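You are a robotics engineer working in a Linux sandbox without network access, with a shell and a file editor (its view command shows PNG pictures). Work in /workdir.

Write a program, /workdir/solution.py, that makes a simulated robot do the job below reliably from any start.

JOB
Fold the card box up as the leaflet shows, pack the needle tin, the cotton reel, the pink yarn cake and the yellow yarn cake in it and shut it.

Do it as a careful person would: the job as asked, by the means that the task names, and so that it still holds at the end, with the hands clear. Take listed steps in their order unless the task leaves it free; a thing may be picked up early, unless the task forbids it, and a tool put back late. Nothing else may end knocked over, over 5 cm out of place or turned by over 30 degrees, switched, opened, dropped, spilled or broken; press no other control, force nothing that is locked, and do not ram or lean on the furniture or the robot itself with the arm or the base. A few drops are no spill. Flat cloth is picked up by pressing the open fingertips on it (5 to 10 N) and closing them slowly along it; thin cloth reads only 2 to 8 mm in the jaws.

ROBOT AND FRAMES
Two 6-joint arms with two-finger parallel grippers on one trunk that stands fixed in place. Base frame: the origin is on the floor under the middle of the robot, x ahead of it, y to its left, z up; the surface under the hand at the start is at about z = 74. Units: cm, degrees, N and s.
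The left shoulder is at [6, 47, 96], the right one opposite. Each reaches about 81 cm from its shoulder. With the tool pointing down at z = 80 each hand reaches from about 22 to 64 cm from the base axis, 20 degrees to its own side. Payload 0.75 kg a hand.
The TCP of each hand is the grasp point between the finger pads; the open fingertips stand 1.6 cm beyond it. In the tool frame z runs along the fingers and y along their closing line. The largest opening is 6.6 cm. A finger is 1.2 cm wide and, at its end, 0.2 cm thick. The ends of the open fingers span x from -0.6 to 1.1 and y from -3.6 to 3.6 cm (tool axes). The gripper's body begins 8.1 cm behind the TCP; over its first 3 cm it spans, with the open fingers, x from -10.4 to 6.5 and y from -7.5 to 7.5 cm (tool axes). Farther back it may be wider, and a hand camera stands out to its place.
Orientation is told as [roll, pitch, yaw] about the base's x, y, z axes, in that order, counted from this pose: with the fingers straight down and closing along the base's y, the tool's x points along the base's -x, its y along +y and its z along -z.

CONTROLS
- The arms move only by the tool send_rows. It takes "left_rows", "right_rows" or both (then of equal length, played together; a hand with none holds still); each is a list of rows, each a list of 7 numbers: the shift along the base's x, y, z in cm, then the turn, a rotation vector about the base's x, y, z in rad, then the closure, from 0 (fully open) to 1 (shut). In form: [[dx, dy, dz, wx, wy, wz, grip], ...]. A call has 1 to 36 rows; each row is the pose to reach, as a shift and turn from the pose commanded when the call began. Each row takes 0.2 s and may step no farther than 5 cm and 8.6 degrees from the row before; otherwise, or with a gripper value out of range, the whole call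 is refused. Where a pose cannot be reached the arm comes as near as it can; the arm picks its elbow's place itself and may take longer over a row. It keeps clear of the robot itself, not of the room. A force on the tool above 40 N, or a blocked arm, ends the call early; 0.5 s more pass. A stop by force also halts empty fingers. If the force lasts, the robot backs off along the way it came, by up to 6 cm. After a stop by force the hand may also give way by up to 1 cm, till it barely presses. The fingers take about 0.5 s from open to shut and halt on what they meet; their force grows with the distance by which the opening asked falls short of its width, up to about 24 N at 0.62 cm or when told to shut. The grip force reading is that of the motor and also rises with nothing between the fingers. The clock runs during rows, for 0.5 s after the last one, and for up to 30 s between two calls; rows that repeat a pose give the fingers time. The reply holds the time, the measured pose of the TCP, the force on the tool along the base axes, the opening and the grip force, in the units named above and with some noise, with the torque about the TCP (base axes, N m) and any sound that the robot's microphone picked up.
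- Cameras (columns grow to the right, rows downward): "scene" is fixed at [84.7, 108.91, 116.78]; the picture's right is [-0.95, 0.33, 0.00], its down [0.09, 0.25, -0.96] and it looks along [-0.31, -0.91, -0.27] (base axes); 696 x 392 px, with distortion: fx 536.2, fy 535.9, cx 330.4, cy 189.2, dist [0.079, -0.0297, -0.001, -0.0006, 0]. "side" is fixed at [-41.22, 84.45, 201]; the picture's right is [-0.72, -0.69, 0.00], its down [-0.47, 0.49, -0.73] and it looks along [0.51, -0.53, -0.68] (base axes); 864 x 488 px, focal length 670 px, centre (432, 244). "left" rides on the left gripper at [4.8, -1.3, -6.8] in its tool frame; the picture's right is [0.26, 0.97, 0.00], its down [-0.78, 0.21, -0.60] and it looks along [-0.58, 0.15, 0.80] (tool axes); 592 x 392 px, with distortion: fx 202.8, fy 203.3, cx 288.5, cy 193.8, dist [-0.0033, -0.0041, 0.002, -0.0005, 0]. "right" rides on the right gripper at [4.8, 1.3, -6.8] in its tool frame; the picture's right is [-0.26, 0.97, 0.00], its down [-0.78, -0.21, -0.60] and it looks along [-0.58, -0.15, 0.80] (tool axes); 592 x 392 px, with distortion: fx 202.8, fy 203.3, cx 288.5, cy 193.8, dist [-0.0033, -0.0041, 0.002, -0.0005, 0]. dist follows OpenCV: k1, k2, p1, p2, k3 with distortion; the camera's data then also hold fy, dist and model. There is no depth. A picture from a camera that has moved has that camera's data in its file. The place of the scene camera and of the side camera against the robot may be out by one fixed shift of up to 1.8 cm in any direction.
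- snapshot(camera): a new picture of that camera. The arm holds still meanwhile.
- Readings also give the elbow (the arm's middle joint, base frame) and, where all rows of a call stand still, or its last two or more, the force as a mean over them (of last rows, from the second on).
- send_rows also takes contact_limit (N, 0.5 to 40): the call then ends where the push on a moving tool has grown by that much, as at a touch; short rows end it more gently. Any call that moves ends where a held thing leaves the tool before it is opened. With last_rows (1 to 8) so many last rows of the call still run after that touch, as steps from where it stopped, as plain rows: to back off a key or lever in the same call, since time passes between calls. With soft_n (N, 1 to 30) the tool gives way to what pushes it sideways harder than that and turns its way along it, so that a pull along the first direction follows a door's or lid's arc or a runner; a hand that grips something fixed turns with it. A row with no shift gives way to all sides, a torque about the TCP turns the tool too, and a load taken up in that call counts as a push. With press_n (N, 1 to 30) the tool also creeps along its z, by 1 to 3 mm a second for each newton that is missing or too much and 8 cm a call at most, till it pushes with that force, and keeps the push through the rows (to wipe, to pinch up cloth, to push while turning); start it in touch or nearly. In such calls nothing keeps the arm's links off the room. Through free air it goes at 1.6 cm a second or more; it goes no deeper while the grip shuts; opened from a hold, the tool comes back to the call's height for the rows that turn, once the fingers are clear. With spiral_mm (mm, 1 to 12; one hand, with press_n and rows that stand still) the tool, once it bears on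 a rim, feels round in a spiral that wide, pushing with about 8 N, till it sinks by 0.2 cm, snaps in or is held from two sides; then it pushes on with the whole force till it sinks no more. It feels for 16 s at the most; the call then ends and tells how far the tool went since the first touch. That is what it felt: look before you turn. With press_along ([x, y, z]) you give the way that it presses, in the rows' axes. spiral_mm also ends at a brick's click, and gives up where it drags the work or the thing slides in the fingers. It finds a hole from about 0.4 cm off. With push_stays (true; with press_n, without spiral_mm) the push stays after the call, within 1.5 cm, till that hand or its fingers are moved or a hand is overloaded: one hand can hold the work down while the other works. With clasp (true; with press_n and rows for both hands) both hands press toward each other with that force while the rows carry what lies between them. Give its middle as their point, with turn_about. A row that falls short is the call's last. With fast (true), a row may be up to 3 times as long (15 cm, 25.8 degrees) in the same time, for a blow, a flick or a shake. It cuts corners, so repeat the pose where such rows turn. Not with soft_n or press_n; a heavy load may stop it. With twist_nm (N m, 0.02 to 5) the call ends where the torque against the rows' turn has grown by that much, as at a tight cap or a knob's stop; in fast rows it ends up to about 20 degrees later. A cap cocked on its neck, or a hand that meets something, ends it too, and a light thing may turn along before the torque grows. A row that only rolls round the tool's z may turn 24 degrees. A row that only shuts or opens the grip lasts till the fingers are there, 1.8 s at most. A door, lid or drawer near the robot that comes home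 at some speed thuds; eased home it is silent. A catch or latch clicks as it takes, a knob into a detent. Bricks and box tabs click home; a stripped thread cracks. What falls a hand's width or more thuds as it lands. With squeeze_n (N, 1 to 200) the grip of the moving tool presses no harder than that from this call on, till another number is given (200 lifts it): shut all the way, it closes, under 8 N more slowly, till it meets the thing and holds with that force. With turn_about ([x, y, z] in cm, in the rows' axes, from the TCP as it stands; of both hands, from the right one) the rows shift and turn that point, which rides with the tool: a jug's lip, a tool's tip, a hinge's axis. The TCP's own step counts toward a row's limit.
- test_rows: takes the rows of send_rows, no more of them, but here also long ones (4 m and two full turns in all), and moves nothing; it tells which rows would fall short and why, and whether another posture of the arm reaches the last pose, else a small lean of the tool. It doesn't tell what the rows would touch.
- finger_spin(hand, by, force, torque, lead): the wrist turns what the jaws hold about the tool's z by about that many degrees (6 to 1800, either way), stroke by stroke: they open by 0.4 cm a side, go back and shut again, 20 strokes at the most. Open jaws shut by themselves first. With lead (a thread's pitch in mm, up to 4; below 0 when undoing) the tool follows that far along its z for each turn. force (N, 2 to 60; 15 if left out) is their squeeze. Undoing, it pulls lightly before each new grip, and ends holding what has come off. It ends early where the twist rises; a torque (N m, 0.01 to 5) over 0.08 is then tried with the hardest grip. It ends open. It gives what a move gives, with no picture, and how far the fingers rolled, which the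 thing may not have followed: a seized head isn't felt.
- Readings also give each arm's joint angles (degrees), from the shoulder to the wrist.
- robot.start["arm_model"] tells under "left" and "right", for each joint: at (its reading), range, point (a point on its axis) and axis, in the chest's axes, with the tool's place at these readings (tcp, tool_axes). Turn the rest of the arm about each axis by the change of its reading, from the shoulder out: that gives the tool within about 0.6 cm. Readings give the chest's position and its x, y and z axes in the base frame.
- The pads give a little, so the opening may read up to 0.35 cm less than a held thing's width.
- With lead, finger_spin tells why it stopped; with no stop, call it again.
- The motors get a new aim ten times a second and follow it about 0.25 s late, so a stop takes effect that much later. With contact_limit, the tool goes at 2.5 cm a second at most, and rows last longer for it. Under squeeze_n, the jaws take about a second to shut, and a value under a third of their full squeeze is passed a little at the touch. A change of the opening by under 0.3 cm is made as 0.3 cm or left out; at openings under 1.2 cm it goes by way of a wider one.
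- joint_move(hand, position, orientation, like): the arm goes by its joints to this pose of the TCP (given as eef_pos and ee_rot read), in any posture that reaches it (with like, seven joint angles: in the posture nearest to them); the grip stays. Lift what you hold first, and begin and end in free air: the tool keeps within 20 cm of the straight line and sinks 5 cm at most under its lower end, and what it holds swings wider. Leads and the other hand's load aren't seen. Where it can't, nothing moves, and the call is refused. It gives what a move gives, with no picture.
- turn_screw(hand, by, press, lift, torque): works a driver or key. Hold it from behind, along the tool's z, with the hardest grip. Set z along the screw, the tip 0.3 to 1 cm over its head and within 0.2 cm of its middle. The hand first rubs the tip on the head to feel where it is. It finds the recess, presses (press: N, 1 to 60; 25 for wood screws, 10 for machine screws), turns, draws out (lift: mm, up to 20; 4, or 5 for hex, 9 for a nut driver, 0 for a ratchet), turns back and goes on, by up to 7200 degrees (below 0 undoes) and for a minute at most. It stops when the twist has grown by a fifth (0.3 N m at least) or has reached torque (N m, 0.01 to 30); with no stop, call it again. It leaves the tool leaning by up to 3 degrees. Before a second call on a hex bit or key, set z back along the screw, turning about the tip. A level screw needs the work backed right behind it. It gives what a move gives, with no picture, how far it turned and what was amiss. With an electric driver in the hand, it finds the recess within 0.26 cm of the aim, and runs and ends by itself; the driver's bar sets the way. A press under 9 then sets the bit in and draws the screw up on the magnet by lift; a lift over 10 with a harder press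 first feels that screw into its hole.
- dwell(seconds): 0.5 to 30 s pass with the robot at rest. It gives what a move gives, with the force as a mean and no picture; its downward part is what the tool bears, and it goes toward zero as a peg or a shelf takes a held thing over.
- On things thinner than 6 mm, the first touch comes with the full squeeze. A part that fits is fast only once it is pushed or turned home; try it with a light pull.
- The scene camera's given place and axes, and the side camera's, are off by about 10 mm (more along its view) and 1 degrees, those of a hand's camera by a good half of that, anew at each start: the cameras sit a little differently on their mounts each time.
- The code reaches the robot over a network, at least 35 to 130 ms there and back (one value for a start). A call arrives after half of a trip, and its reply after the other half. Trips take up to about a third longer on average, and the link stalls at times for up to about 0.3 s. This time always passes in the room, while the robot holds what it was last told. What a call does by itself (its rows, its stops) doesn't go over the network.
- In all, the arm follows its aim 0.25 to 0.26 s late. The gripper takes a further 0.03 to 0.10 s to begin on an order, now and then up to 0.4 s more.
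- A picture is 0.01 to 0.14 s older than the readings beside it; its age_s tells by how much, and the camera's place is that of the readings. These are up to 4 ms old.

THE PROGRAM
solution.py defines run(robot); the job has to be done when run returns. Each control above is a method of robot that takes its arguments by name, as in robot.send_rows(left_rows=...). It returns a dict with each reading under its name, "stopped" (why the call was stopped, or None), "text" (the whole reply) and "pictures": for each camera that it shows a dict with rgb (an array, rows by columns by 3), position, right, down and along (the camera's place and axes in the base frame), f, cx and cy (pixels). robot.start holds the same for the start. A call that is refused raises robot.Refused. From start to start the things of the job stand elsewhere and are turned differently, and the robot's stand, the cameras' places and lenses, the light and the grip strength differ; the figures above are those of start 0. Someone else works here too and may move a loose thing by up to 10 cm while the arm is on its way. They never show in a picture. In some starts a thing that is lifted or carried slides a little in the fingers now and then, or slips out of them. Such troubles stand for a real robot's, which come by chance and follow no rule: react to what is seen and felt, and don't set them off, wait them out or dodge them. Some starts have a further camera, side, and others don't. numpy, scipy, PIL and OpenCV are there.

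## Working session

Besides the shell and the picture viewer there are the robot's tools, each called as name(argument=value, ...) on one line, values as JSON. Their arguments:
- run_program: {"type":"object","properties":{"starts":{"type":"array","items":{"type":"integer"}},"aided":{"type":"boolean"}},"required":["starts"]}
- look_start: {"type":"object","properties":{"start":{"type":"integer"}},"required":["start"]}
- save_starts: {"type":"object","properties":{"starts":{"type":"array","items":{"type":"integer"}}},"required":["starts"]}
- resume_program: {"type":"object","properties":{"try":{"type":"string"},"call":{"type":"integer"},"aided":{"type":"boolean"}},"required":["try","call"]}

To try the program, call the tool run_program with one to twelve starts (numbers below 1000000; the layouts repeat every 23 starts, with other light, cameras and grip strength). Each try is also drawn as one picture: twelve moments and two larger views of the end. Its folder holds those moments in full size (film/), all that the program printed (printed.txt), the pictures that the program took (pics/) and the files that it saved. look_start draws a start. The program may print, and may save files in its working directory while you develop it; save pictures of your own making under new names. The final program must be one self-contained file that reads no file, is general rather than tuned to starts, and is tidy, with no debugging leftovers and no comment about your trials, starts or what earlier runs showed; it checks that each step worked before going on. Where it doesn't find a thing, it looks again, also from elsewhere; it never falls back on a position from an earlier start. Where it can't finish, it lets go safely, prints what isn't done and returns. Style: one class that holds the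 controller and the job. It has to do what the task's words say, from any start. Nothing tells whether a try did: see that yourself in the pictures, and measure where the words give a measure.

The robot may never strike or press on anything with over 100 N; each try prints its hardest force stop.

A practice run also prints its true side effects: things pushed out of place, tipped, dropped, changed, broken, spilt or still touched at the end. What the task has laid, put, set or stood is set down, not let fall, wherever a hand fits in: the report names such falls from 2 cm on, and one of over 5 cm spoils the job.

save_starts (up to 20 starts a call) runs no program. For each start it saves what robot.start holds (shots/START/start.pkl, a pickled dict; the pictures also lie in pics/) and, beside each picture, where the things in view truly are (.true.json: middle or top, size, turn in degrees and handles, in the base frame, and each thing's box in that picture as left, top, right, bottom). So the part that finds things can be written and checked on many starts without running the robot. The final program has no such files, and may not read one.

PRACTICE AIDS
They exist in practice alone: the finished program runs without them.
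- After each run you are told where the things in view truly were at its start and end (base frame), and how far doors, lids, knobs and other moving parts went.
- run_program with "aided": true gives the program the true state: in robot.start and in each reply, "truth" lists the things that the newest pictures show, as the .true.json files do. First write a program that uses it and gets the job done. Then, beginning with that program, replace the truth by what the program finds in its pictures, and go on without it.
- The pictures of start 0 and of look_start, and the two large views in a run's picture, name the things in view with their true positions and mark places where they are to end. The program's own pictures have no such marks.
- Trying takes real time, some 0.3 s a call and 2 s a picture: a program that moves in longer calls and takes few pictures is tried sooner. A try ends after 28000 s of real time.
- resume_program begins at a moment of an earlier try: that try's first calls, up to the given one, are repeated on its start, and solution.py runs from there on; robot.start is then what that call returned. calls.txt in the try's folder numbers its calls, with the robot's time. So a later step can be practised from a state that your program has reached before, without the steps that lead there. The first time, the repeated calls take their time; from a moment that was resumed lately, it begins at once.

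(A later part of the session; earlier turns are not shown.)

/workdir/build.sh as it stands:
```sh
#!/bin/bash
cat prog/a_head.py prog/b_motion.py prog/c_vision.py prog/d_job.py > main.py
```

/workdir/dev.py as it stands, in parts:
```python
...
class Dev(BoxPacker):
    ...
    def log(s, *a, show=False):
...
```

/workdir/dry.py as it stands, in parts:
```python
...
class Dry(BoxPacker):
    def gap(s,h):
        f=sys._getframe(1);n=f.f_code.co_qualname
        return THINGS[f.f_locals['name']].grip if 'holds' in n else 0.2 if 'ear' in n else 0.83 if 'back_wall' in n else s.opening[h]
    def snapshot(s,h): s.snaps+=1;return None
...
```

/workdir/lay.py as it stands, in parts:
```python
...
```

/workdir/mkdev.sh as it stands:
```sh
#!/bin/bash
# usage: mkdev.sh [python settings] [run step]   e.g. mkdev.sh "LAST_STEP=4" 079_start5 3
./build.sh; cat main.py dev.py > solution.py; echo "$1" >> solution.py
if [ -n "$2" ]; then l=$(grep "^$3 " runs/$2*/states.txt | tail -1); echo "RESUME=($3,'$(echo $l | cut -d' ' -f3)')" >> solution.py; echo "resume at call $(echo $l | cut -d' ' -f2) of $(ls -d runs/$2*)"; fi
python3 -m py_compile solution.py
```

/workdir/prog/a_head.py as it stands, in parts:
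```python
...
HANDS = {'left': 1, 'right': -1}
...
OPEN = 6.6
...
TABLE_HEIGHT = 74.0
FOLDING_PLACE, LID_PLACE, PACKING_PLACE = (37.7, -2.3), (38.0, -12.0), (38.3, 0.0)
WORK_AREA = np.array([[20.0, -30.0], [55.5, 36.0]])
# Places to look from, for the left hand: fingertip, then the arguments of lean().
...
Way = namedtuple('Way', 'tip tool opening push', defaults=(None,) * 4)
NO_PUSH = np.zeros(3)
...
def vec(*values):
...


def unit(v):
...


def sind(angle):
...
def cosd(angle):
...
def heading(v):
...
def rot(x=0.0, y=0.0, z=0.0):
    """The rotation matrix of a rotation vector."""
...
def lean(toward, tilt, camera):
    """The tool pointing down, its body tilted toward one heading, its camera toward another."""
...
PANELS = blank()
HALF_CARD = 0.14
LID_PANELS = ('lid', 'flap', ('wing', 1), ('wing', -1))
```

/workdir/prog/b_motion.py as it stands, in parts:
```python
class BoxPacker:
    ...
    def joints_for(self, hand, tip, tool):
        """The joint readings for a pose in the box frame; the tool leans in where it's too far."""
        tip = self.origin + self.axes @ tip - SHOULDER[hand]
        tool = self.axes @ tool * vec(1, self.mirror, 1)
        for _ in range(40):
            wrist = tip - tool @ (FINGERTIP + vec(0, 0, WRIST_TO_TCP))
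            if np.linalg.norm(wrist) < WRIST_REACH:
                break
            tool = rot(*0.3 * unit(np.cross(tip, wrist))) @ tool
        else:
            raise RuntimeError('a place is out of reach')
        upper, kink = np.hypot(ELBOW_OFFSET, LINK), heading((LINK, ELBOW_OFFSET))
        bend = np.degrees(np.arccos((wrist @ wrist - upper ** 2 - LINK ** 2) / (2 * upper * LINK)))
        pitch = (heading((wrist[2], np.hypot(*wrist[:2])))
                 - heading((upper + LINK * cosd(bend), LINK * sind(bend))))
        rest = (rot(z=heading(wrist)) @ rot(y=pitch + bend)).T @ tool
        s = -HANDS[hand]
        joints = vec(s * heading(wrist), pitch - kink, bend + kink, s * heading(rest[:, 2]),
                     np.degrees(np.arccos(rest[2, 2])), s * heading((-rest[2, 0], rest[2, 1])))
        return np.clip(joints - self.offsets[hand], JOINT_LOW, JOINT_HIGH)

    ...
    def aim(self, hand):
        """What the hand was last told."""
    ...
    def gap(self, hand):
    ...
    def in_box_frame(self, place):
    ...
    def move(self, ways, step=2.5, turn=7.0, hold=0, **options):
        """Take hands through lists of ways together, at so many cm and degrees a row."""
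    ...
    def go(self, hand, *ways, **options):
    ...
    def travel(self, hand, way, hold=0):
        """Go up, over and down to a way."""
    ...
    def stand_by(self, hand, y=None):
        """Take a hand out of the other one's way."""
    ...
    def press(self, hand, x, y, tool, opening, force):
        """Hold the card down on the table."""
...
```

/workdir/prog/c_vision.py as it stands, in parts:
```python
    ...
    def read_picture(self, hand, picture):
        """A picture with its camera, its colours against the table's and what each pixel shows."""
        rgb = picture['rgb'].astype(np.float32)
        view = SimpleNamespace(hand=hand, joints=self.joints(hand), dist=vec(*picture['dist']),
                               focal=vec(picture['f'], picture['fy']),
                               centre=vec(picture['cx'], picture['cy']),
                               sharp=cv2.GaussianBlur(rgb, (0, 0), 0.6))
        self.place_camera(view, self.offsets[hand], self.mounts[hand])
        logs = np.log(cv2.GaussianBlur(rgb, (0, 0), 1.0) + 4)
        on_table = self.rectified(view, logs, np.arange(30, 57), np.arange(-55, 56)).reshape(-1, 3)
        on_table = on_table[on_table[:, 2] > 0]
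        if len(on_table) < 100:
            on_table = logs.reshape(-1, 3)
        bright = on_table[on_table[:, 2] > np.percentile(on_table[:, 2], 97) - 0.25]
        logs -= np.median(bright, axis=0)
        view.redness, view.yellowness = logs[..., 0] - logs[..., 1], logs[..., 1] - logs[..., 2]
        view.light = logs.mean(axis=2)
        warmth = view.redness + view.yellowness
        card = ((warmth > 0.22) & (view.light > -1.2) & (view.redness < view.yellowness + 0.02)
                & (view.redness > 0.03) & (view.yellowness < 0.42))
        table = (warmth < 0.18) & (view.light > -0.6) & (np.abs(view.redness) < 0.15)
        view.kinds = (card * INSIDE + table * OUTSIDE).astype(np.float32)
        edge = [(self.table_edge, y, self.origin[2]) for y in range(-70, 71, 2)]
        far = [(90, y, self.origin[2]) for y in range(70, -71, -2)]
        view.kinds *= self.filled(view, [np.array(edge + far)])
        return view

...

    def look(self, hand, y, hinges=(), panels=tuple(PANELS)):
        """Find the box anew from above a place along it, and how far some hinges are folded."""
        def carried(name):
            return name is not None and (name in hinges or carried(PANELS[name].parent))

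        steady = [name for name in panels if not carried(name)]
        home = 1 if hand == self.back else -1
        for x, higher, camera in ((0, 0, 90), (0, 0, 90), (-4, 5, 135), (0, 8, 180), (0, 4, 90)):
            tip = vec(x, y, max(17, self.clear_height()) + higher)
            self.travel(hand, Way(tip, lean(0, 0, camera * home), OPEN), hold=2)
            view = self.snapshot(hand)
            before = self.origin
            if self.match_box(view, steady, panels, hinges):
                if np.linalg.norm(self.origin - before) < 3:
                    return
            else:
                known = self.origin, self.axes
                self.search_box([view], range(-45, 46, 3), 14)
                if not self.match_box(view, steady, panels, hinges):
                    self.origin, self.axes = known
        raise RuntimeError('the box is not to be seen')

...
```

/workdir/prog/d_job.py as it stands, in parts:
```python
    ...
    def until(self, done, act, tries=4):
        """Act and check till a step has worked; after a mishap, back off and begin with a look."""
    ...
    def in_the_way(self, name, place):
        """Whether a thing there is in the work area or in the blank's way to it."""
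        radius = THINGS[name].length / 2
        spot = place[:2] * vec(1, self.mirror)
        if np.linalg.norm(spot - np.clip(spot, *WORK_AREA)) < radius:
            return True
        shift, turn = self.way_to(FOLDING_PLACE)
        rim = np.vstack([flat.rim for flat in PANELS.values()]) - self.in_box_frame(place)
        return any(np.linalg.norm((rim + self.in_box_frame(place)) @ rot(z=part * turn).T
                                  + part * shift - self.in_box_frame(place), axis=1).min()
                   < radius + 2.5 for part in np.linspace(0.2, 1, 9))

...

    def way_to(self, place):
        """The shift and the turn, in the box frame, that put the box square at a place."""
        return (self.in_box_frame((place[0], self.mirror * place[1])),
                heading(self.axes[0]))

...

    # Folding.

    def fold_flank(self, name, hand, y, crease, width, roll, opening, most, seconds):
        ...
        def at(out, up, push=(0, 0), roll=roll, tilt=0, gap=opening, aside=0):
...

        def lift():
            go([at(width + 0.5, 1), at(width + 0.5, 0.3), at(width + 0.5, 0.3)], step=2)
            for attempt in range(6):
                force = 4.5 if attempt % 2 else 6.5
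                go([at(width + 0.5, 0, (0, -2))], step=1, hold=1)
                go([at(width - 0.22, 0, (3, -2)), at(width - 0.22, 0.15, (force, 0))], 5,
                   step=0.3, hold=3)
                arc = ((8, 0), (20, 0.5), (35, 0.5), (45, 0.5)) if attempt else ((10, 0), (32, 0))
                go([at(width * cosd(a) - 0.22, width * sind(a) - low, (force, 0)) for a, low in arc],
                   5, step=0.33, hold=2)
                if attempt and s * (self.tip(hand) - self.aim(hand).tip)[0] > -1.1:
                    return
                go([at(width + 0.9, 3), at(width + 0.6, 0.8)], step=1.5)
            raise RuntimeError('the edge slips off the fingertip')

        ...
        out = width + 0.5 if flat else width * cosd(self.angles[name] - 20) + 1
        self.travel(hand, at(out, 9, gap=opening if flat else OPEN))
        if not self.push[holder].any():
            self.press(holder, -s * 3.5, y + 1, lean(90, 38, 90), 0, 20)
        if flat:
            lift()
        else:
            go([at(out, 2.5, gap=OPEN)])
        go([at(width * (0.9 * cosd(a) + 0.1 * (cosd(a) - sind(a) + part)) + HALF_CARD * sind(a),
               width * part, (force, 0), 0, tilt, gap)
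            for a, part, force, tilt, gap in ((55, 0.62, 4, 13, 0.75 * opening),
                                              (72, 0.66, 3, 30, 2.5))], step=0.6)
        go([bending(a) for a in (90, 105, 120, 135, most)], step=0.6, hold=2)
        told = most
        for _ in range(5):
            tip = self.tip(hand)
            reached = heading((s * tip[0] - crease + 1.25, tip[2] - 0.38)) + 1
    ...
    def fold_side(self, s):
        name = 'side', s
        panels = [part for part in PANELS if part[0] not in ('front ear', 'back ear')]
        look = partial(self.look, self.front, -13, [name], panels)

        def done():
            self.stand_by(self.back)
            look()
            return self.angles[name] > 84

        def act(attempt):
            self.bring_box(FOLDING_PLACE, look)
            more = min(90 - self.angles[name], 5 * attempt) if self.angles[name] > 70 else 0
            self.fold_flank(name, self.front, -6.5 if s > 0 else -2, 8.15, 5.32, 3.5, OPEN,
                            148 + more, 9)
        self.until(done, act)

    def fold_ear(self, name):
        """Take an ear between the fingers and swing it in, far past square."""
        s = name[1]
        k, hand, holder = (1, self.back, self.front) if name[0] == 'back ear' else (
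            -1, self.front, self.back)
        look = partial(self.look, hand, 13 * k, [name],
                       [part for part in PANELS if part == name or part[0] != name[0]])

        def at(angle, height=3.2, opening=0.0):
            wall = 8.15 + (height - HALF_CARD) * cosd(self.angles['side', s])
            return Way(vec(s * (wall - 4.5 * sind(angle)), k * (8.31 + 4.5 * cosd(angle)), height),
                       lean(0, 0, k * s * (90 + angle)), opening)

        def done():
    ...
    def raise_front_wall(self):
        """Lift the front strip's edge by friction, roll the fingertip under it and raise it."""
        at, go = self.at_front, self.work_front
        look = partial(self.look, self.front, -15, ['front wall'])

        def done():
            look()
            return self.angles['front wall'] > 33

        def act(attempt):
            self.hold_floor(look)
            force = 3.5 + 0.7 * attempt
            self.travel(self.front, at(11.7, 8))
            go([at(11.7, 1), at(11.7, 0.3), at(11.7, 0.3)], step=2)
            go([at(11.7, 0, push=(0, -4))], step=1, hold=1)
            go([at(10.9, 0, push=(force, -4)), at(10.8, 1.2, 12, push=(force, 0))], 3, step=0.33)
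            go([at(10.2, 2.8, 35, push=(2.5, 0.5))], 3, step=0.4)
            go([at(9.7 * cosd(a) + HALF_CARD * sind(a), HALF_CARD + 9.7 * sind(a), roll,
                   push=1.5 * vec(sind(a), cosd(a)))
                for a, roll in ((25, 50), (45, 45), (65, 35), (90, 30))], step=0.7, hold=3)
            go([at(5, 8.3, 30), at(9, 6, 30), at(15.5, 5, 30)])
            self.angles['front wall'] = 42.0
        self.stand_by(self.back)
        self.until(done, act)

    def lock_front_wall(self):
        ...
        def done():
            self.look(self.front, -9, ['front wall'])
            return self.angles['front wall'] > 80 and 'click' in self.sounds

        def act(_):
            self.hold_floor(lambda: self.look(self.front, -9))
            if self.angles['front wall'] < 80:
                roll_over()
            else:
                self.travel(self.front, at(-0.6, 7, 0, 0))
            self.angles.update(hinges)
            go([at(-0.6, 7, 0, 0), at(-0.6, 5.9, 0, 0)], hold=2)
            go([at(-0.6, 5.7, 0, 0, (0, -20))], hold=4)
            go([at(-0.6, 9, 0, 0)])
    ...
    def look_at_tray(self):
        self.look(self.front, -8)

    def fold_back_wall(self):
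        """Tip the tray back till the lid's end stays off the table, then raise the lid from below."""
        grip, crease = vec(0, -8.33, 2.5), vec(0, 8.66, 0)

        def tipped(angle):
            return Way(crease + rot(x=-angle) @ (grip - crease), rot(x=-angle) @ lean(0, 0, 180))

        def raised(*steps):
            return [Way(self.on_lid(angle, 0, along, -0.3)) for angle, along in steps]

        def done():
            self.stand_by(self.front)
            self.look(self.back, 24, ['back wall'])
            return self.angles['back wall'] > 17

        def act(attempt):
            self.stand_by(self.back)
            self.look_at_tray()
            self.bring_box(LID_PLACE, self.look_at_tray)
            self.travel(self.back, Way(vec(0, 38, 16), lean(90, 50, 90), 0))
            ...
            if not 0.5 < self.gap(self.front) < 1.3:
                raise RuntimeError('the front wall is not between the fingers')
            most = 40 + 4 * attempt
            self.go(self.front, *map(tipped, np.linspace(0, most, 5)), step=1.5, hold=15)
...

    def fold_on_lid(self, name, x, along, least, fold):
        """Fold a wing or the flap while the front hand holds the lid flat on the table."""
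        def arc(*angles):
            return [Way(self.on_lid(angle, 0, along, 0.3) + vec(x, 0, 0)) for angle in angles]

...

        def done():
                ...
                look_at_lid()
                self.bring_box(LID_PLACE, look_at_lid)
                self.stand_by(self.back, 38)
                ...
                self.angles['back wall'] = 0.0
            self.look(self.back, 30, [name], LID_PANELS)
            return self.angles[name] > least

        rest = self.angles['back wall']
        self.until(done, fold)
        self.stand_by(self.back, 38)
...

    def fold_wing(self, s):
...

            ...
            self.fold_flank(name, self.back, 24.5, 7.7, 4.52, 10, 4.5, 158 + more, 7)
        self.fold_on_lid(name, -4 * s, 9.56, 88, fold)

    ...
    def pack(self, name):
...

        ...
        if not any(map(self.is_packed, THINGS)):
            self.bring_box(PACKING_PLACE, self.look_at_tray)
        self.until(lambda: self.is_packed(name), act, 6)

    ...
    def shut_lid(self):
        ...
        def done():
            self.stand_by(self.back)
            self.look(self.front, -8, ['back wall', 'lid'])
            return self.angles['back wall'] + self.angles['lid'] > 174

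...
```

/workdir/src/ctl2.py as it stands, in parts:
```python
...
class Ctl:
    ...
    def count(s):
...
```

```bash
cd /workdir && cat > ed.py <<'E'
def edit(p,*pairs):
    s=open(p).read()
    for a,b in zip(pairs[::2],pairs[1::2]):
        if isinstance(a,tuple):
            assert s.count(a[0])==1,(s.count(a[0]),a[0]);i=s.index(a[0]);j=s.index(a[1],i) if a[1] else len(s);s=s[:i]+b+s[j:]
        else:
            assert s.count(a)==1,(s.count(a),a);s=s.replace(a,b)
    open(p,'w').write(s)
A,B,C,D='prog/a_head.py','prog/b_motion.py','prog/c_vision.py','prog/d_job.py'
E
python3 - <<'E'
from ed import *
edit(A,"FOLDING_PLACE, LID_PLACE, PACKING_PLACE = (37.7, -2.3), (38.0, -12.0), (38.3, 0.0)\n",
"BOX_X = 37.7\nFOLDING_Y, LID_Y, PACKING_Y = -2.3, -12.0, 0.0\n")
edit(B,"for _ in range(40):","for _ in range(100):")
edit(C,"view.redness < view.yellowness + 0.02","view.redness < view.yellowness + 0.12",
"def look(self, hand, y, hinges=(), panels=tuple(PANELS)):","def look(self, hand, x, y, hinges=(), panels=tuple(PANELS)):",
"from above a place along it,","from above a place on it,",
"""        for x, higher, camera in ((0, 0, 90), (0, 0, 90), (-4, 5, 135), (0, 8, 180), (0, 4, 90)):
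            tip = vec(x, y, max(17""","""        for part, higher, camera in ((1, 0, 90), (1, 0, 90), (0, 5, 135), (0, 8, 180), (0, 4, 90)):
            tip = vec(part * x, y, max(17""")
edit(D,"shift, turn = self.way_to(FOLDING_PLACE)","shift, turn = self.way_to(FOLDING_Y, near=True)",
("    def way_to(self, place):","    # Folding."),'''    def way_to(self, y, near):
        """The shift and the turn, in the box frame, that put the box square at its work place:
        near the robot to reach its far panels, else with table to be seen round its near ones."""
        x = BOX_X if near else max(BOX_X, self.table_edge + 11)
        return self.in_box_frame((x, self.mirror * y)), heading(self.axes[0])

    def bring_box(self, y, look, near=False):
        for _ in range(7):
            shift, turn = self.way_to(y, near)
            if (np.abs(self.axes @ shift)[:2] < (0.9, 1.8)).all() and abs(turn) < 4.5:
                return
            slide = self.pull_tray if self.angles['inner wall'] > 45 else self.drag_blank
            slide(shift, turn)
            self.origin, self.axes = self.origin + self.axes @ shift, self.axes @ rot(z=turn)
            for hand in HANDS:
                self.stand_by(hand)
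            look()
        raise RuntimeError('the box does not slide into place')

    def drag_blank(self, shift, turn):
        """Slide the blank under the fingertips of both hands, which outrun it a little."""
        ways = {}
        for hand, y in ((self.back, 18), (self.front, -4)):
            self.press(hand, 0, y, lean(90 * np.sign(y), 25, 90 * np.sign(y)), 0, 8)
            path = [part * shift + rot(z=part * turn) @ vec(0, y, 0.45)
                    for part in np.linspace(0, 1.1, 5)]
            ways[hand] = [Way(tip, push=1.3 * unit(path[-1] - path[0]) + vec(0, 0, -8))
                          for tip in path] + [Way(push=vec(0, 0, -8)), Way(push=NO_PUSH)]
        self.move(ways, step=1)
        self.move({hand: [Way(self.aim(hand).tip + vec(0, 0, 8))] for hand in HANDS})

    def grip_tray(self):
        self.travel(self.front, Way(TRAY_GRIP + vec(0, 0, 5), lean(0, 0, 180), 3.3))
        self.go(self.front, Way(TRAY_GRIP), Way(opening=0), hold=3)
        if not 0.5 < self.gap(self.front) < 1.3:
            raise RuntimeError('the front wall is not between the fingers')

    def pull_tray(self, shift, turn):
        self.stand_by(self.back, 38)
        self.grip_tray()
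        self.go(self.front, Way(shift + rot(z=turn) @ TRAY_GRIP, lean(0, 0, 180 + turn)), step=1.2,
                hold=2)
        self.go(self.front, Way(opening=2.6), hold=2)

''',
("        def lift():","        go([at(width * (0.9"),'''        def lift(rest, force, angles):
            edge, below = width * cosd(rest), max(width * sind(rest) - 0.15, 0)
            go([at(edge + 0.7, 0.9), at(edge + 0.6, 0.3), at(edge + 0.55, 0, (0, -2))], step=1.5,
               hold=2)
            go([at(edge - 0.22, 0, (3, -2)), at(edge - 0.22, 0.15, (force, 0))], 0.6 * force,
               step=0.3, hold=3)
            go([at(width * cosd(a) - 0.22, width * sind(a) - below, (force, 0)) for a in angles],
               0.6 * force, step=0.33, hold=2)

        rest = max(self.angles[name], 0)
        out = width + 0.7 if rest < 40 else width * cosd(rest - 20) + 1
        self.travel(hand, at(out, 9, gap=opening if rest < 40 else OPEN))
        if not self.push[holder].any():
            self.press(holder, -s * 4.3, y + 1.5, lean(90, 38, 90), 0, 20)
        if rest < 7:
            lift(0, 6.5, (10, 32))
            go([at(width + 0.9, 3)], step=1.5)
            rest = 12
        if rest < 40:
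            lift(rest, 4.5, np.linspace(rest, 52, 4)[1:])
            if rest < 22 and s * (self.aim(hand).tip - self.tip(hand))[0] > 1.7:
                go([at(width + 1.5, 5)], step=1.5)
                return
        else:
            go([at(out, 2.5, gap=OPEN)])
''',
"partial(self.look, self.front, -13, [name], panels)","partial(self.look, self.front, 4 * s, -13, [name], panels)",
"""            self.bring_box(FOLDING_PLACE, look)
            more = min""","""            self.bring_box(FOLDING_Y, look, near=s > 0)
            more = min""",
"""                            148 + more, 9)
        self.until(done, act)""","""                            149 + more, 9)
        self.until(done, act, 7)""",
"partial(self.look, hand, 13 * k, [name],","partial(self.look, hand, 3 * s, 13 * k, [name],",
"""                self.bring_box(FOLDING_PLACE, look)
                self.press(holder""","""                self.bring_box(FOLDING_Y, look)
                self.press(holder""",
"""            self.bring_box(FOLDING_PLACE, look)
            self.press(self.back""","""            self.bring_box(FOLDING_Y, look)
            self.press(self.back""",
"partial(self.look, self.front, -15,","partial(self.look, self.front, 0, -15,",
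"self.look(self.front, -9, ['front wall'])","self.look(self.front, 0, -9, ['front wall'])",
"lambda: self.look(self.front, -9))","lambda: self.look(self.front, 0, -9))",
"        self.look(self.front, -8)\n","        self.look(self.front, 0, -8)\n",
"        grip, crease = vec(0, -8.33, 2.5), vec(0, 8.66, 0)\n","        crease = vec(0, 8.66, 0)\n",
"(grip - crease), rot(x=-angle) @ lean(0, 0, 180))","(TRAY_GRIP - crease),\n                       rot(x=-angle) @ lean(0, 0, 180))",
"""            self.look(self.back, 24, ['back wall'])
            return""","""            self.look(self.back, 0, 24, ['back wall'])
            return""",
("            self.bring_box(LID_PLACE, self.look_at_tray)","            most = 40"),"""            self.bring_box(LID_Y, self.look_at_tray, near=True)
            self.travel(self.back, Way(vec(0, 38, 16), lean(90, 50, 90), 0))
            self.grip_tray()
""",
"def fold_on_lid(self, name, x, along, least, fold):","def fold_on_lid(self, name, s, along, least, fold):",
"+ vec(x, 0, 0)) for angle","- vec(4 * s, 0, 0)) for angle",
"            self.look(self.back, 24, ['back wall'])\n","            self.look(self.back, 0, 24, ['back wall'])\n",
"self.bring_box(LID_PLACE, look_at_lid)","self.bring_box(LID_Y, look_at_lid, near=s > 0)",
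"self.look(self.back, 30, [name], LID_PANELS)","self.look(self.back, 4 * s, 30, [name], LID_PANELS)",
"self.until(done, fold)","self.until(done, fold, 7)",
"self.fold_on_lid(name, -4 * s, 9.56","self.fold_on_lid(name, s, 9.56",
"self.bring_box(PACKING_PLACE,","self.bring_box(PACKING_Y,",
"self.look(self.front, -8, ['back wall', 'lid'])","self.look(self.front, 0, -8, ['back wall', 'lid'])")
edit(A,"HALF_CARD = 0.14\n","HALF_CARD = 0.14\nTRAY_GRIP = vec(0, -8.33, 2.5)\n")
E
./mkdev.sh "" && python3 dry.py 1.0 5 | awk '{k=$0; sub(/\(np.float64\([-0-9.]*\)/,"",k)} !s[k]++' | cut -c1-150
```

```text
find the blank t=57 calls=22 snaps=16 
find the things t=57 calls=22 snaps=16 
clear the work area t=103 calls=48 snaps=19  [needle [ 43.2 -33.1] cam157 tilt0] [pink [40.4 35.3] cam161 tilt0] [yellow [54.2 32.4] cam-167 tilt0]
   hands (np.float64(0.9), 'L rail', 'R f1') ['lift:948', 'fold_flank:957', 'act:998']
   hands (np.float64(0.9), 'L rail', 'R f1') ['lift:948', 'fold_flank:961', 'act:998']
fold up the far side t=171 calls=78 snaps=22 
   hands (np.float64(0.9), 'L rail', 'R f2') ['lift:948', 'fold_flank:957', 'act:998']
   hands (np.float64(0.9), 'L rail', 'R f2') ['lift:948', 'fold_flank:961', 'act:998']
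fold up the near side t=220 calls=97 snaps=24 
fold in the ears t=336 calls=135 snaps=32 
raise the front wall t=371 calls=149 snaps=34 
lock the front wall t=408 calls=169 snaps=36 Traceback (most recent call last):
  File "/workdir/main.py", line 747, in until
    act(attempt)
    ~~~^^^^^^^^^
  File "/workdir/main.py", line 1155, in act
    self.bring_box(LID_Y, self.look_at_tray, near=True)
    ~~~~~~~~~~~~~~^^^^^^^^^^^^^^^^^^^^^^^^^^^^^^^^^^^^^
  File "/workdir/main.py", line 884, in bring_box
    slide(shift, turn)
    ~~~~~^^^^^^^^^^^^^
  File "/workdir/main.py", line 911, in pull_tray
    self.grip_tray()
    ~~~~~~~~~~~~~~^^
RuntimeError: the front wall is not between the fingers
```

```bash
cd /workdir && sed -i "s/0.83 if 'back_wall' in n/0.83 if 'grip_tray' in n/" dry.py && python3 dry.py 1.0 5 | awk '{k=$0; sub(/\(np.float64\([-0-9.]*\)/,"",k)} !s[k]++' | cut -c1-150 | tail -22; cat > lg.sh <<'E'
#!/bin/bash
# summary of runs: lg.sh 081
for d in runs/$1*; do echo "== $d"; grep -E "${2:-LOOK|DONE|MISHAP|CRASH|STOP|heard}" $d/log.txt | grep -v "find the" | sed -e 's/ sig \[[^]]*\]//' -e 's/ box \[ *\([-0-9.]*\) *\([-0-9.]*\) *[0-9.]* *\]/ (\1 \2)/' -e 's/np.float64//g' | cut -c1-${3:-200}; done
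E
chmod +x lg.sh
```

```text
   hands (np.float64(0.9), 'L rail', 'R f1') ['lift:948', 'fold_flank:957', 'act:998']
   hands (np.float64(0.9), 'L rail', 'R f1') ['lift:948', 'fold_flank:961', 'act:998']
fold up the far side t=171 calls=78 snaps=22 
   hands (np.float64(0.9), 'L rail', 'R f2') ['lift:948', 'fold_flank:957', 'act:998']
   hands (np.float64(0.9), 'L rail', 'R f2') ['lift:948', 'fold_flank:961', 'act:998']
fold up the near side t=220 calls=97 snaps=24 
fold in the ears t=336 calls=135 snaps=32 
raise the front wall t=371 calls=149 snaps=34 
lock the front wall t=408 calls=169 snaps=36 
fold the back wall t=479 calls=195 snaps=40 
   hands (np.float64(0.8), 'L f2', 'R rail') ['lift:948', 'fold_flank:961', 'fold:1204']
fold the far wing t=531 calls=216 snaps=43 
   hands (np.float64(0.8), 'L f1', 'R rail') ['lift:948', 'fold_flank:961', 'fold:1204']
   hands (np.float64(0.8), 'L f1', 'R rail') ['fold_flank:967', 'fold:1204', 'until:747']
fold the near wing t=588 calls=239 snaps=46 
fold the flap t=641 calls=259 snaps=49 
pack the needle tin t=689 calls=281 snaps=52  [needle [ 44. -36.] cam157 tilt0]
pack the cotton reel t=716 calls=292 snaps=54  [cotton [ 59.  -24.3] cam83 tilt0]
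pack the pink yarn cake t=745 calls=304 snaps=56  [pink [40. 42.] cam172 tilt0]
pack the yellow yarn cake t=774 calls=316 snaps=58  [yellow [54. 42.] cam174 tilt0]
shut the lid t=821 calls=332 snaps=60 
  5 821
```

run_program(starts=[5,6,0], aided=true)

```text
start 5: the program ran to its end; ended at 520 s after 264 calls; force stops 0; side effects: none; picture: runs/081_start5/film.png
truly, at the start (base frame, cm): card box middle [39.2, -5.4, 74.1], turned 1.0 degrees; needle tin middle [43.2, -33.1, 74.9], turned -23.0 degrees; card box inside top [39.2, -5.3, 74.3], turned 1.0 degrees; cotton reel middle [59.0, -24.3, 75.1], turned -43.0 degrees; pink yarn cake middle [40.4, 35.3, 75.2], turned -104.0 degrees; yellow yarn cake middle [54.2, 32.4, 75.2], turned 89.0 degrees; card box front wall middle [39.4, -16.8, 74.1], turned to -0.0 degrees (shut 90.0, open 0.0); card box wall top middle [39.4, -19.8, 74.1], turned to -0.0 degrees (shut 90.0, open 0.0); card box inner wall middle [39.5, -22.7, 74.1], turned to -0.0 degrees (shut 90.0, open 0.0); card box left front ear middle [28.6, -16.9, 74.1], turned to -0.0 degrees (shut 90.0, open 0.0); card box right front ear middle [50.2, -16.5, 74.1], turned to -0.0 degrees (shut 90.0, open 0.0); card box left side middle [28.4, -5.6, 74.1], turned to -0.0 degrees (shut 90.0, open 0.0); card box right side middle [50.0, -5.3, 74.1], turned to -0.0 degrees (shut 90.0, open 0.0); card box left lid wing middle [29.1, 16.9, 74.1], turned to 0.0 degrees (shut 90.0, open 0.0); card box lid middle [38.9, 16.7, 74.1], turned to 0.0 degrees (shut 90.0, open 0.0); card box left back ear middle [28.2, 5.6, 74.1], turned to 0.0 degrees (shut 90.0, open 0.0)
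truly, at the end (base frame, cm): card box middle [37.6, -3.0, 74.1], turned 0.0 degrees; needle tin middle [43.9, -35.7, 74.9], turned -22.0 degrees; card box inside top [37.6, -2.8, 74.3], turned 0.0 degrees; cotton reel middle [59.0, -24.3, 75.1], turned -43.0 degrees; pink yarn cake middle [39.7, 42.3, 75.2], turned -103.0 degrees; yellow yarn cake middle [53.7, 42.4, 75.2], turned 89.0 degrees; card box inner wall middle [37.6, -12.2, 79.6], turned to 62.6 degrees (shut 90.0, open 0.0); card box wall top middle [37.6, -14.8, 78.6], turned to 51.8 degrees (shut 90.0, open 0.0); card box left back ear middle [32.2, 5.4, 77.0], turned to 89.9 degrees (shut 90.0, open 0.0); card box front wall middle [37.6, -13.3, 76.2], turned to 51.5 degrees (shut 90.0, open 0.0); card box right front ear middle [42.9, -11.3, 76.9], turned to 89.2 degrees (shut 90.0, open 0.0); card box right back ear middle [43.0, 5.6, 76.9], turned to 85.5 degrees (shut 90.0, open 0.0); card box left front ear middle [32.1, -11.4, 77.0], turned to 87.7 degrees (shut 90.0, open 0.0); card box back wall middle [37.6, 8.4, 74.2], turned to 0.0 degrees (shut 90.0, open 0.0); card box left side middle [29.2, -2.9, 76.8], turned to 85.4 degrees (shut 90.0, open 0.0); card box right side middle [45.9, -3.0, 76.8], turned to 87.7 degrees (shut 90.0, open 0.0)
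truly, parts that move: card box front wall turns from 90 (shut) to 0 (open) degrees: -0 at the start, -0.1 to 90.5 on the way, 51.5 at the end; card box wall top turns from 90 (shut) to 0 (open) degrees: -0 at the start, -0 to 97.6 on the way, 51.8 at the end; card box inner wall turns from 90 (shut) to 0 (open) degrees: -0 at the start, -0 to 109.6 on the way, 62.6 at the end; card box left front ear turns from 90 (shut) to 0 (open) degrees: -0 at the start, -22.7 to 155.9 on the way, 87.7 at the end; card box right front ear turns from 90 (shut) to 0 (open) degrees: -0 at the start, -37 to 156 on the way, 89.2 at the end; card box left side turns from 90 (shut) to 0 (open) degrees: -0 at the start, -0 to 144.4 on the way, 85.4 at the end; card box right side turns from 90 (shut) to 0 (open) degrees: -0 at the start, -0 to 149.1 on the way, 87.7 at the end; card box left lid wing turns from 90 (shut) to 0 (open) degrees: 0 at the start, 0 to 0.3 on the way, 0.2 at the end
[260] MISHAP run:1419 | f:1516 | lock_front_wall:1124 | until:750 it did not work in several tries
Not done, as it did not work in several tries: lock the front wall, fold the back wall, fold the far wing, fold the near wing, fold the flap, pack the needle tin, pack the cotton reel, pack the pink yarn cake, pack the yellow yarn cake, shut the lid
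t=520 front wall=51.5 wall top=51.8 inner wall=62.6 side+1=87.7 front ear+1=89.2 back ear+1=85.5 side-1=85.4 front ear-1=87.7 back ear-1=89.9

start 6: the program ran to its end; ended at 881 s after 418 calls; force stops 0; side effects: none; picture: runs/081_start6/film.png
truly, at the start (base frame, cm): card box middle [44.0, -10.1, 74.1], turned 171.0 degrees; needle tin middle [58.7, -46.3, 74.9], turned -111.0 degrees; card box inside top [44.0, -10.2, 74.3], turned 171.0 degrees; cotton reel middle [24.2, -21.4, 75.1], turned 126.0 degrees; pink yarn cake middle [38.4, 36.7, 75.2], turned 55.0 degrees; yellow yarn cake middle [57.1, 36.7, 75.2], turned -28.0 degrees; card box back wall middle [42.2, -21.2, 74.1], turned to -0.0 degrees (shut 90.0, open 0.0); card box right back ear middle [31.6, -19.5, 74.1], turned to 0.0 degrees (shut 90.0, open 0.0); card box right side middle [33.3, -8.4, 74.1], turned to -0.0 degrees (shut 90.0, open 0.0); card box lid middle [40.5, -31.9, 74.1], turned to 0.0 degrees (shut 90.0, open 0.0); card box right lid wing middle [30.8, -30.7, 74.1], turned to 0.0 degrees (shut 90.0, open 0.0); card box left back ear middle [52.9, -22.9, 74.1], turned to 0.0 degrees (shut 90.0, open 0.0); card box left side middle [54.7, -11.7, 74.1], turned to -0.0 degrees (shut 90.0, open 0.0); card box left lid wing middle [50.1, -33.8, 74.1], turned to 0.0 degrees (shut 90.0, open 0.0); card box front wall middle [45.8, 1.1, 74.1], turned to -0.0 degrees (shut 90.0, open 0.0); card box right front ear middle [35.1, 2.7, 74.1], turned to -0.0 degrees (shut 90.0, open 0.0)
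truly, at the end (base frame, cm): card box middle [37.7, 0.1, 74.1], turned -180.0 degrees; needle tin middle [34.6, -3.4, 75.2], turned -179.0 degrees; card box inside top [37.7, 0.0, 74.3], turned -180.0 degrees; cotton reel middle [41.8, -3.4, 75.4], turned 127.0 degrees; pink yarn cake middle [34.5, 2.8, 75.5], turned 74.0 degrees; yellow yarn cake middle [40.6, 2.8, 75.5], turned -16.0 degrees; card box wall top middle [37.6, 8.5, 79.5], turned to 87.5 degrees (shut 90.0, open 0.0); card box front wall middle [37.6, 8.8, 76.8], turned to 89.5 degrees (shut 90.0, open 0.0); card box lid flap middle [37.6, 7.8, 77.2], turned to 90.1 degrees (shut 90.0, open 0.0); card box inner wall middle [37.6, 8.1, 76.9], turned to 91.7 degrees (shut 90.0, open 0.0); card box right front ear middle [32.4, 8.4, 76.8], turned to 89.6 degrees (shut 90.0, open 0.0); card box left front ear middle [42.9, 8.5, 76.8], turned to 89.6 degrees (shut 90.0, open 0.0); card box lid middle [37.7, -0.3, 79.4], turned to 90.1 degrees (shut 90.0, open 0.0); card box back wall middle [37.7, -8.5, 76.8], turned to 90.1 degrees (shut 90.0, open 0.0); card box right back ear middle [32.5, -8.2, 76.8], turned to 89.7 degrees (shut 90.0, open 0.0); card box left back ear middle [43.0, -8.2, 76.8], turned to 90.0 degrees (shut 90.0, open 0.0)
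truly, parts that move: card box back wall turns from 90 (shut) to 0 (open) degrees: -0 at the start, -0.4 to 90.5 on the way, 90.1 at the end; card box right back ear turns from 90 (shut) to 0 (open) degrees: 0 at the start, -20.9 to 156.1 on the way, 89.7 at the end; card box right side turns from 90 (shut) to 0 (open) degrees: -0 at the start, -0 to 143.8 on the way, 89.1 at the end; card box lid turns from 90 (shut) to 0 (open) degrees: 0 at the start, -1.5 to 90.1 on the way, 90.1 at the end; card box right lid wing turns from 90 (shut) to 0 (open) degrees: 0 at the start, 0 to 159.5 on the way, 94.4 at the end; card box left back ear turns from 90 (shut) to 0 (open) degrees: 0 at the start, -33.3 to 156 on the way, 90 at the end; card box left side turns from 90 (shut) to 0 (open) degrees: -0 at the start, -0 to 148.1 on the way, 89.6 at the end; card box left lid wing turns from 90 (shut) to 0 (open) degrees: 0 at the start, 0 to 159.6 on the way, 94.2 at the end
The box is folded, packed and shut.
t=881 front wall=89.5 wall top=87.5 inner wall=91.7 back wall=90.1 lid=90.1 flap=90.1 side+1=89.6 front ear+1=89.6 back ear+1=90.0 wing+1=94.2 side-1=89.1 front ear-1=89.6 back ear-1=89.7 wing-1=94.4

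start 0: the program ran to its end; ended at 939 s after 443 calls; force stops 0; side effects: none; picture: runs/081_start0/film.png
truly, at the start (base frame, cm): card box middle [43.7, -12.0, 74.1], turned 3.0 degrees; needle tin middle [60.7, -34.7, 74.9], turned 4.0 degrees; card box inside top [43.7, -11.8, 74.3], turned 3.0 degrees; cotton reel middle [46.2, -46.2, 75.1], turned 86.0 degrees; pink yarn cake middle [65.2, 21.0, 75.2], turned 3.0 degrees; yellow yarn cake middle [64.8, 30.6, 75.2], turned 90.0 degrees; card box front wall middle [44.4, -23.3, 74.1], turned to -0.0 degrees (shut 90.0, open 0.0); card box wall top middle [44.6, -26.3, 74.1], turned to -0.0 degrees (shut 90.0, open 0.0); card box left front ear middle [33.6, -23.9, 74.1], turned to -0.0 degrees (shut 90.0, open 0.0); card box inner wall middle [44.7, -29.2, 74.1], turned to -0.0 degrees (shut 90.0, open 0.0); card box left lid wing middle [32.6, 9.9, 74.1], turned to 0.0 degrees (shut 90.0, open 0.0); card box left side middle [32.9, -12.6, 74.1], turned to -0.0 degrees (shut 90.0, open 0.0); card box left back ear middle [32.3, -1.4, 74.1], turned to 0.0 degrees (shut 90.0, open 0.0); card box lid middle [42.4, 10.1, 74.1], turned to 0.0 degrees (shut 90.0, open 0.0); card box right front ear middle [55.2, -22.6, 74.1], turned to -0.0 degrees (shut 90.0, open 0.0); card box back wall middle [43.1, -0.7, 74.1], turned to -0.0 degrees (shut 90.0, open 0.0)
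truly, at the end (base frame, cm): card box middle [40.3, -0.4, 74.1], turned -1.0 degrees; needle tin middle [37.6, -3.9, 75.2], turned -4.0 degrees; card box inside top [40.3, -0.3, 74.3], turned -1.0 degrees; cotton reel middle [44.4, -4.1, 75.4], turned 82.0 degrees; pink yarn cake middle [35.8, 2.0, 75.5], turned 28.0 degrees; yellow yarn cake middle [43.1, 2.1, 75.5], turned 103.0 degrees; card box wall top middle [40.1, -8.8, 79.5], turned to 85.4 degrees (shut 90.0, open 0.0); card box front wall middle [40.1, -9.1, 76.8], turned to 89.5 degrees (shut 90.0, open 0.0); card box lid flap middle [40.1, -8.1, 77.2], turned to 90.3 degrees (shut 90.0, open 0.0); card box inner wall middle [40.1, -8.4, 76.9], turned to 93.8 degrees (shut 90.0, open 0.0); card box left front ear middle [34.8, -8.7, 76.8], turned to 89.6 degrees (shut 90.0, open 0.0); card box right front ear middle [45.3, -8.9, 76.8], turned to 89.6 degrees (shut 90.0, open 0.0); card box lid middle [40.3, 0.1, 79.4], turned to 89.9 degrees (shut 90.0, open 0.0); card box back wall middle [40.4, 8.2, 76.8], turned to 90.2 degrees (shut 90.0, open 0.0); card box left back ear middle [35.2, 8.0, 76.8], turned to 89.7 degrees (shut 90.0, open 0.0); card box left lid wing middle [32.8, -0.1, 77.4], turned to 95.5 degrees (shut 90.0, open 0.0)
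truly, parts that move: card box front wall turns from 90 (shut) to 0 (open) degrees: -0 at the start, -0.1 to 90.6 on the way, 89.5 at the end; card box wall top turns from 90 (shut) to 0 (open) degrees: -0 at the start, -0.1 to 97.8 on the way, 85.4 at the end; card box left front ear turns from 90 (shut) to 0 (open) degrees: -0 at the start, -21.6 to 156.2 on the way, 89.6 at the end; card box inner wall turns from 90 (shut) to 0 (open) degrees: -0 at the start, -0 to 109.3 on the way, 93.8 at the end; card box left lid wing turns from 90 (shut) to 0 (open) degrees: 0 at the start, 0 to 161.4 on the way, 95.5 at the end; card box left side turns from 90 (shut) to 0 (open) degrees: -0 at the start, -0 to 144 on the way, 89.2 at the end; card box left back ear turns from 90 (shut) to 0 (open) degrees: 0 at the start, -21.6 to 156 on the way, 89.7 at the end; card box lid turns from 90 (shut) to 0 (open) degrees: 0 at the start, -1.7 to 89.9 on the way, 89.9 at the end
The box is folded, packed and shut.
t=938 front wall=89.5 wall top=85.4 inner wall=93.8 back wall=90.2 lid=89.9 flap=90.3 side+1=89.2 front ear+1=89.6 back ear+1=89.7 wing+1=95.9 side-1=89.2 front ear-1=89.6 back ear-1=89.7 wing-1=95.5
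```

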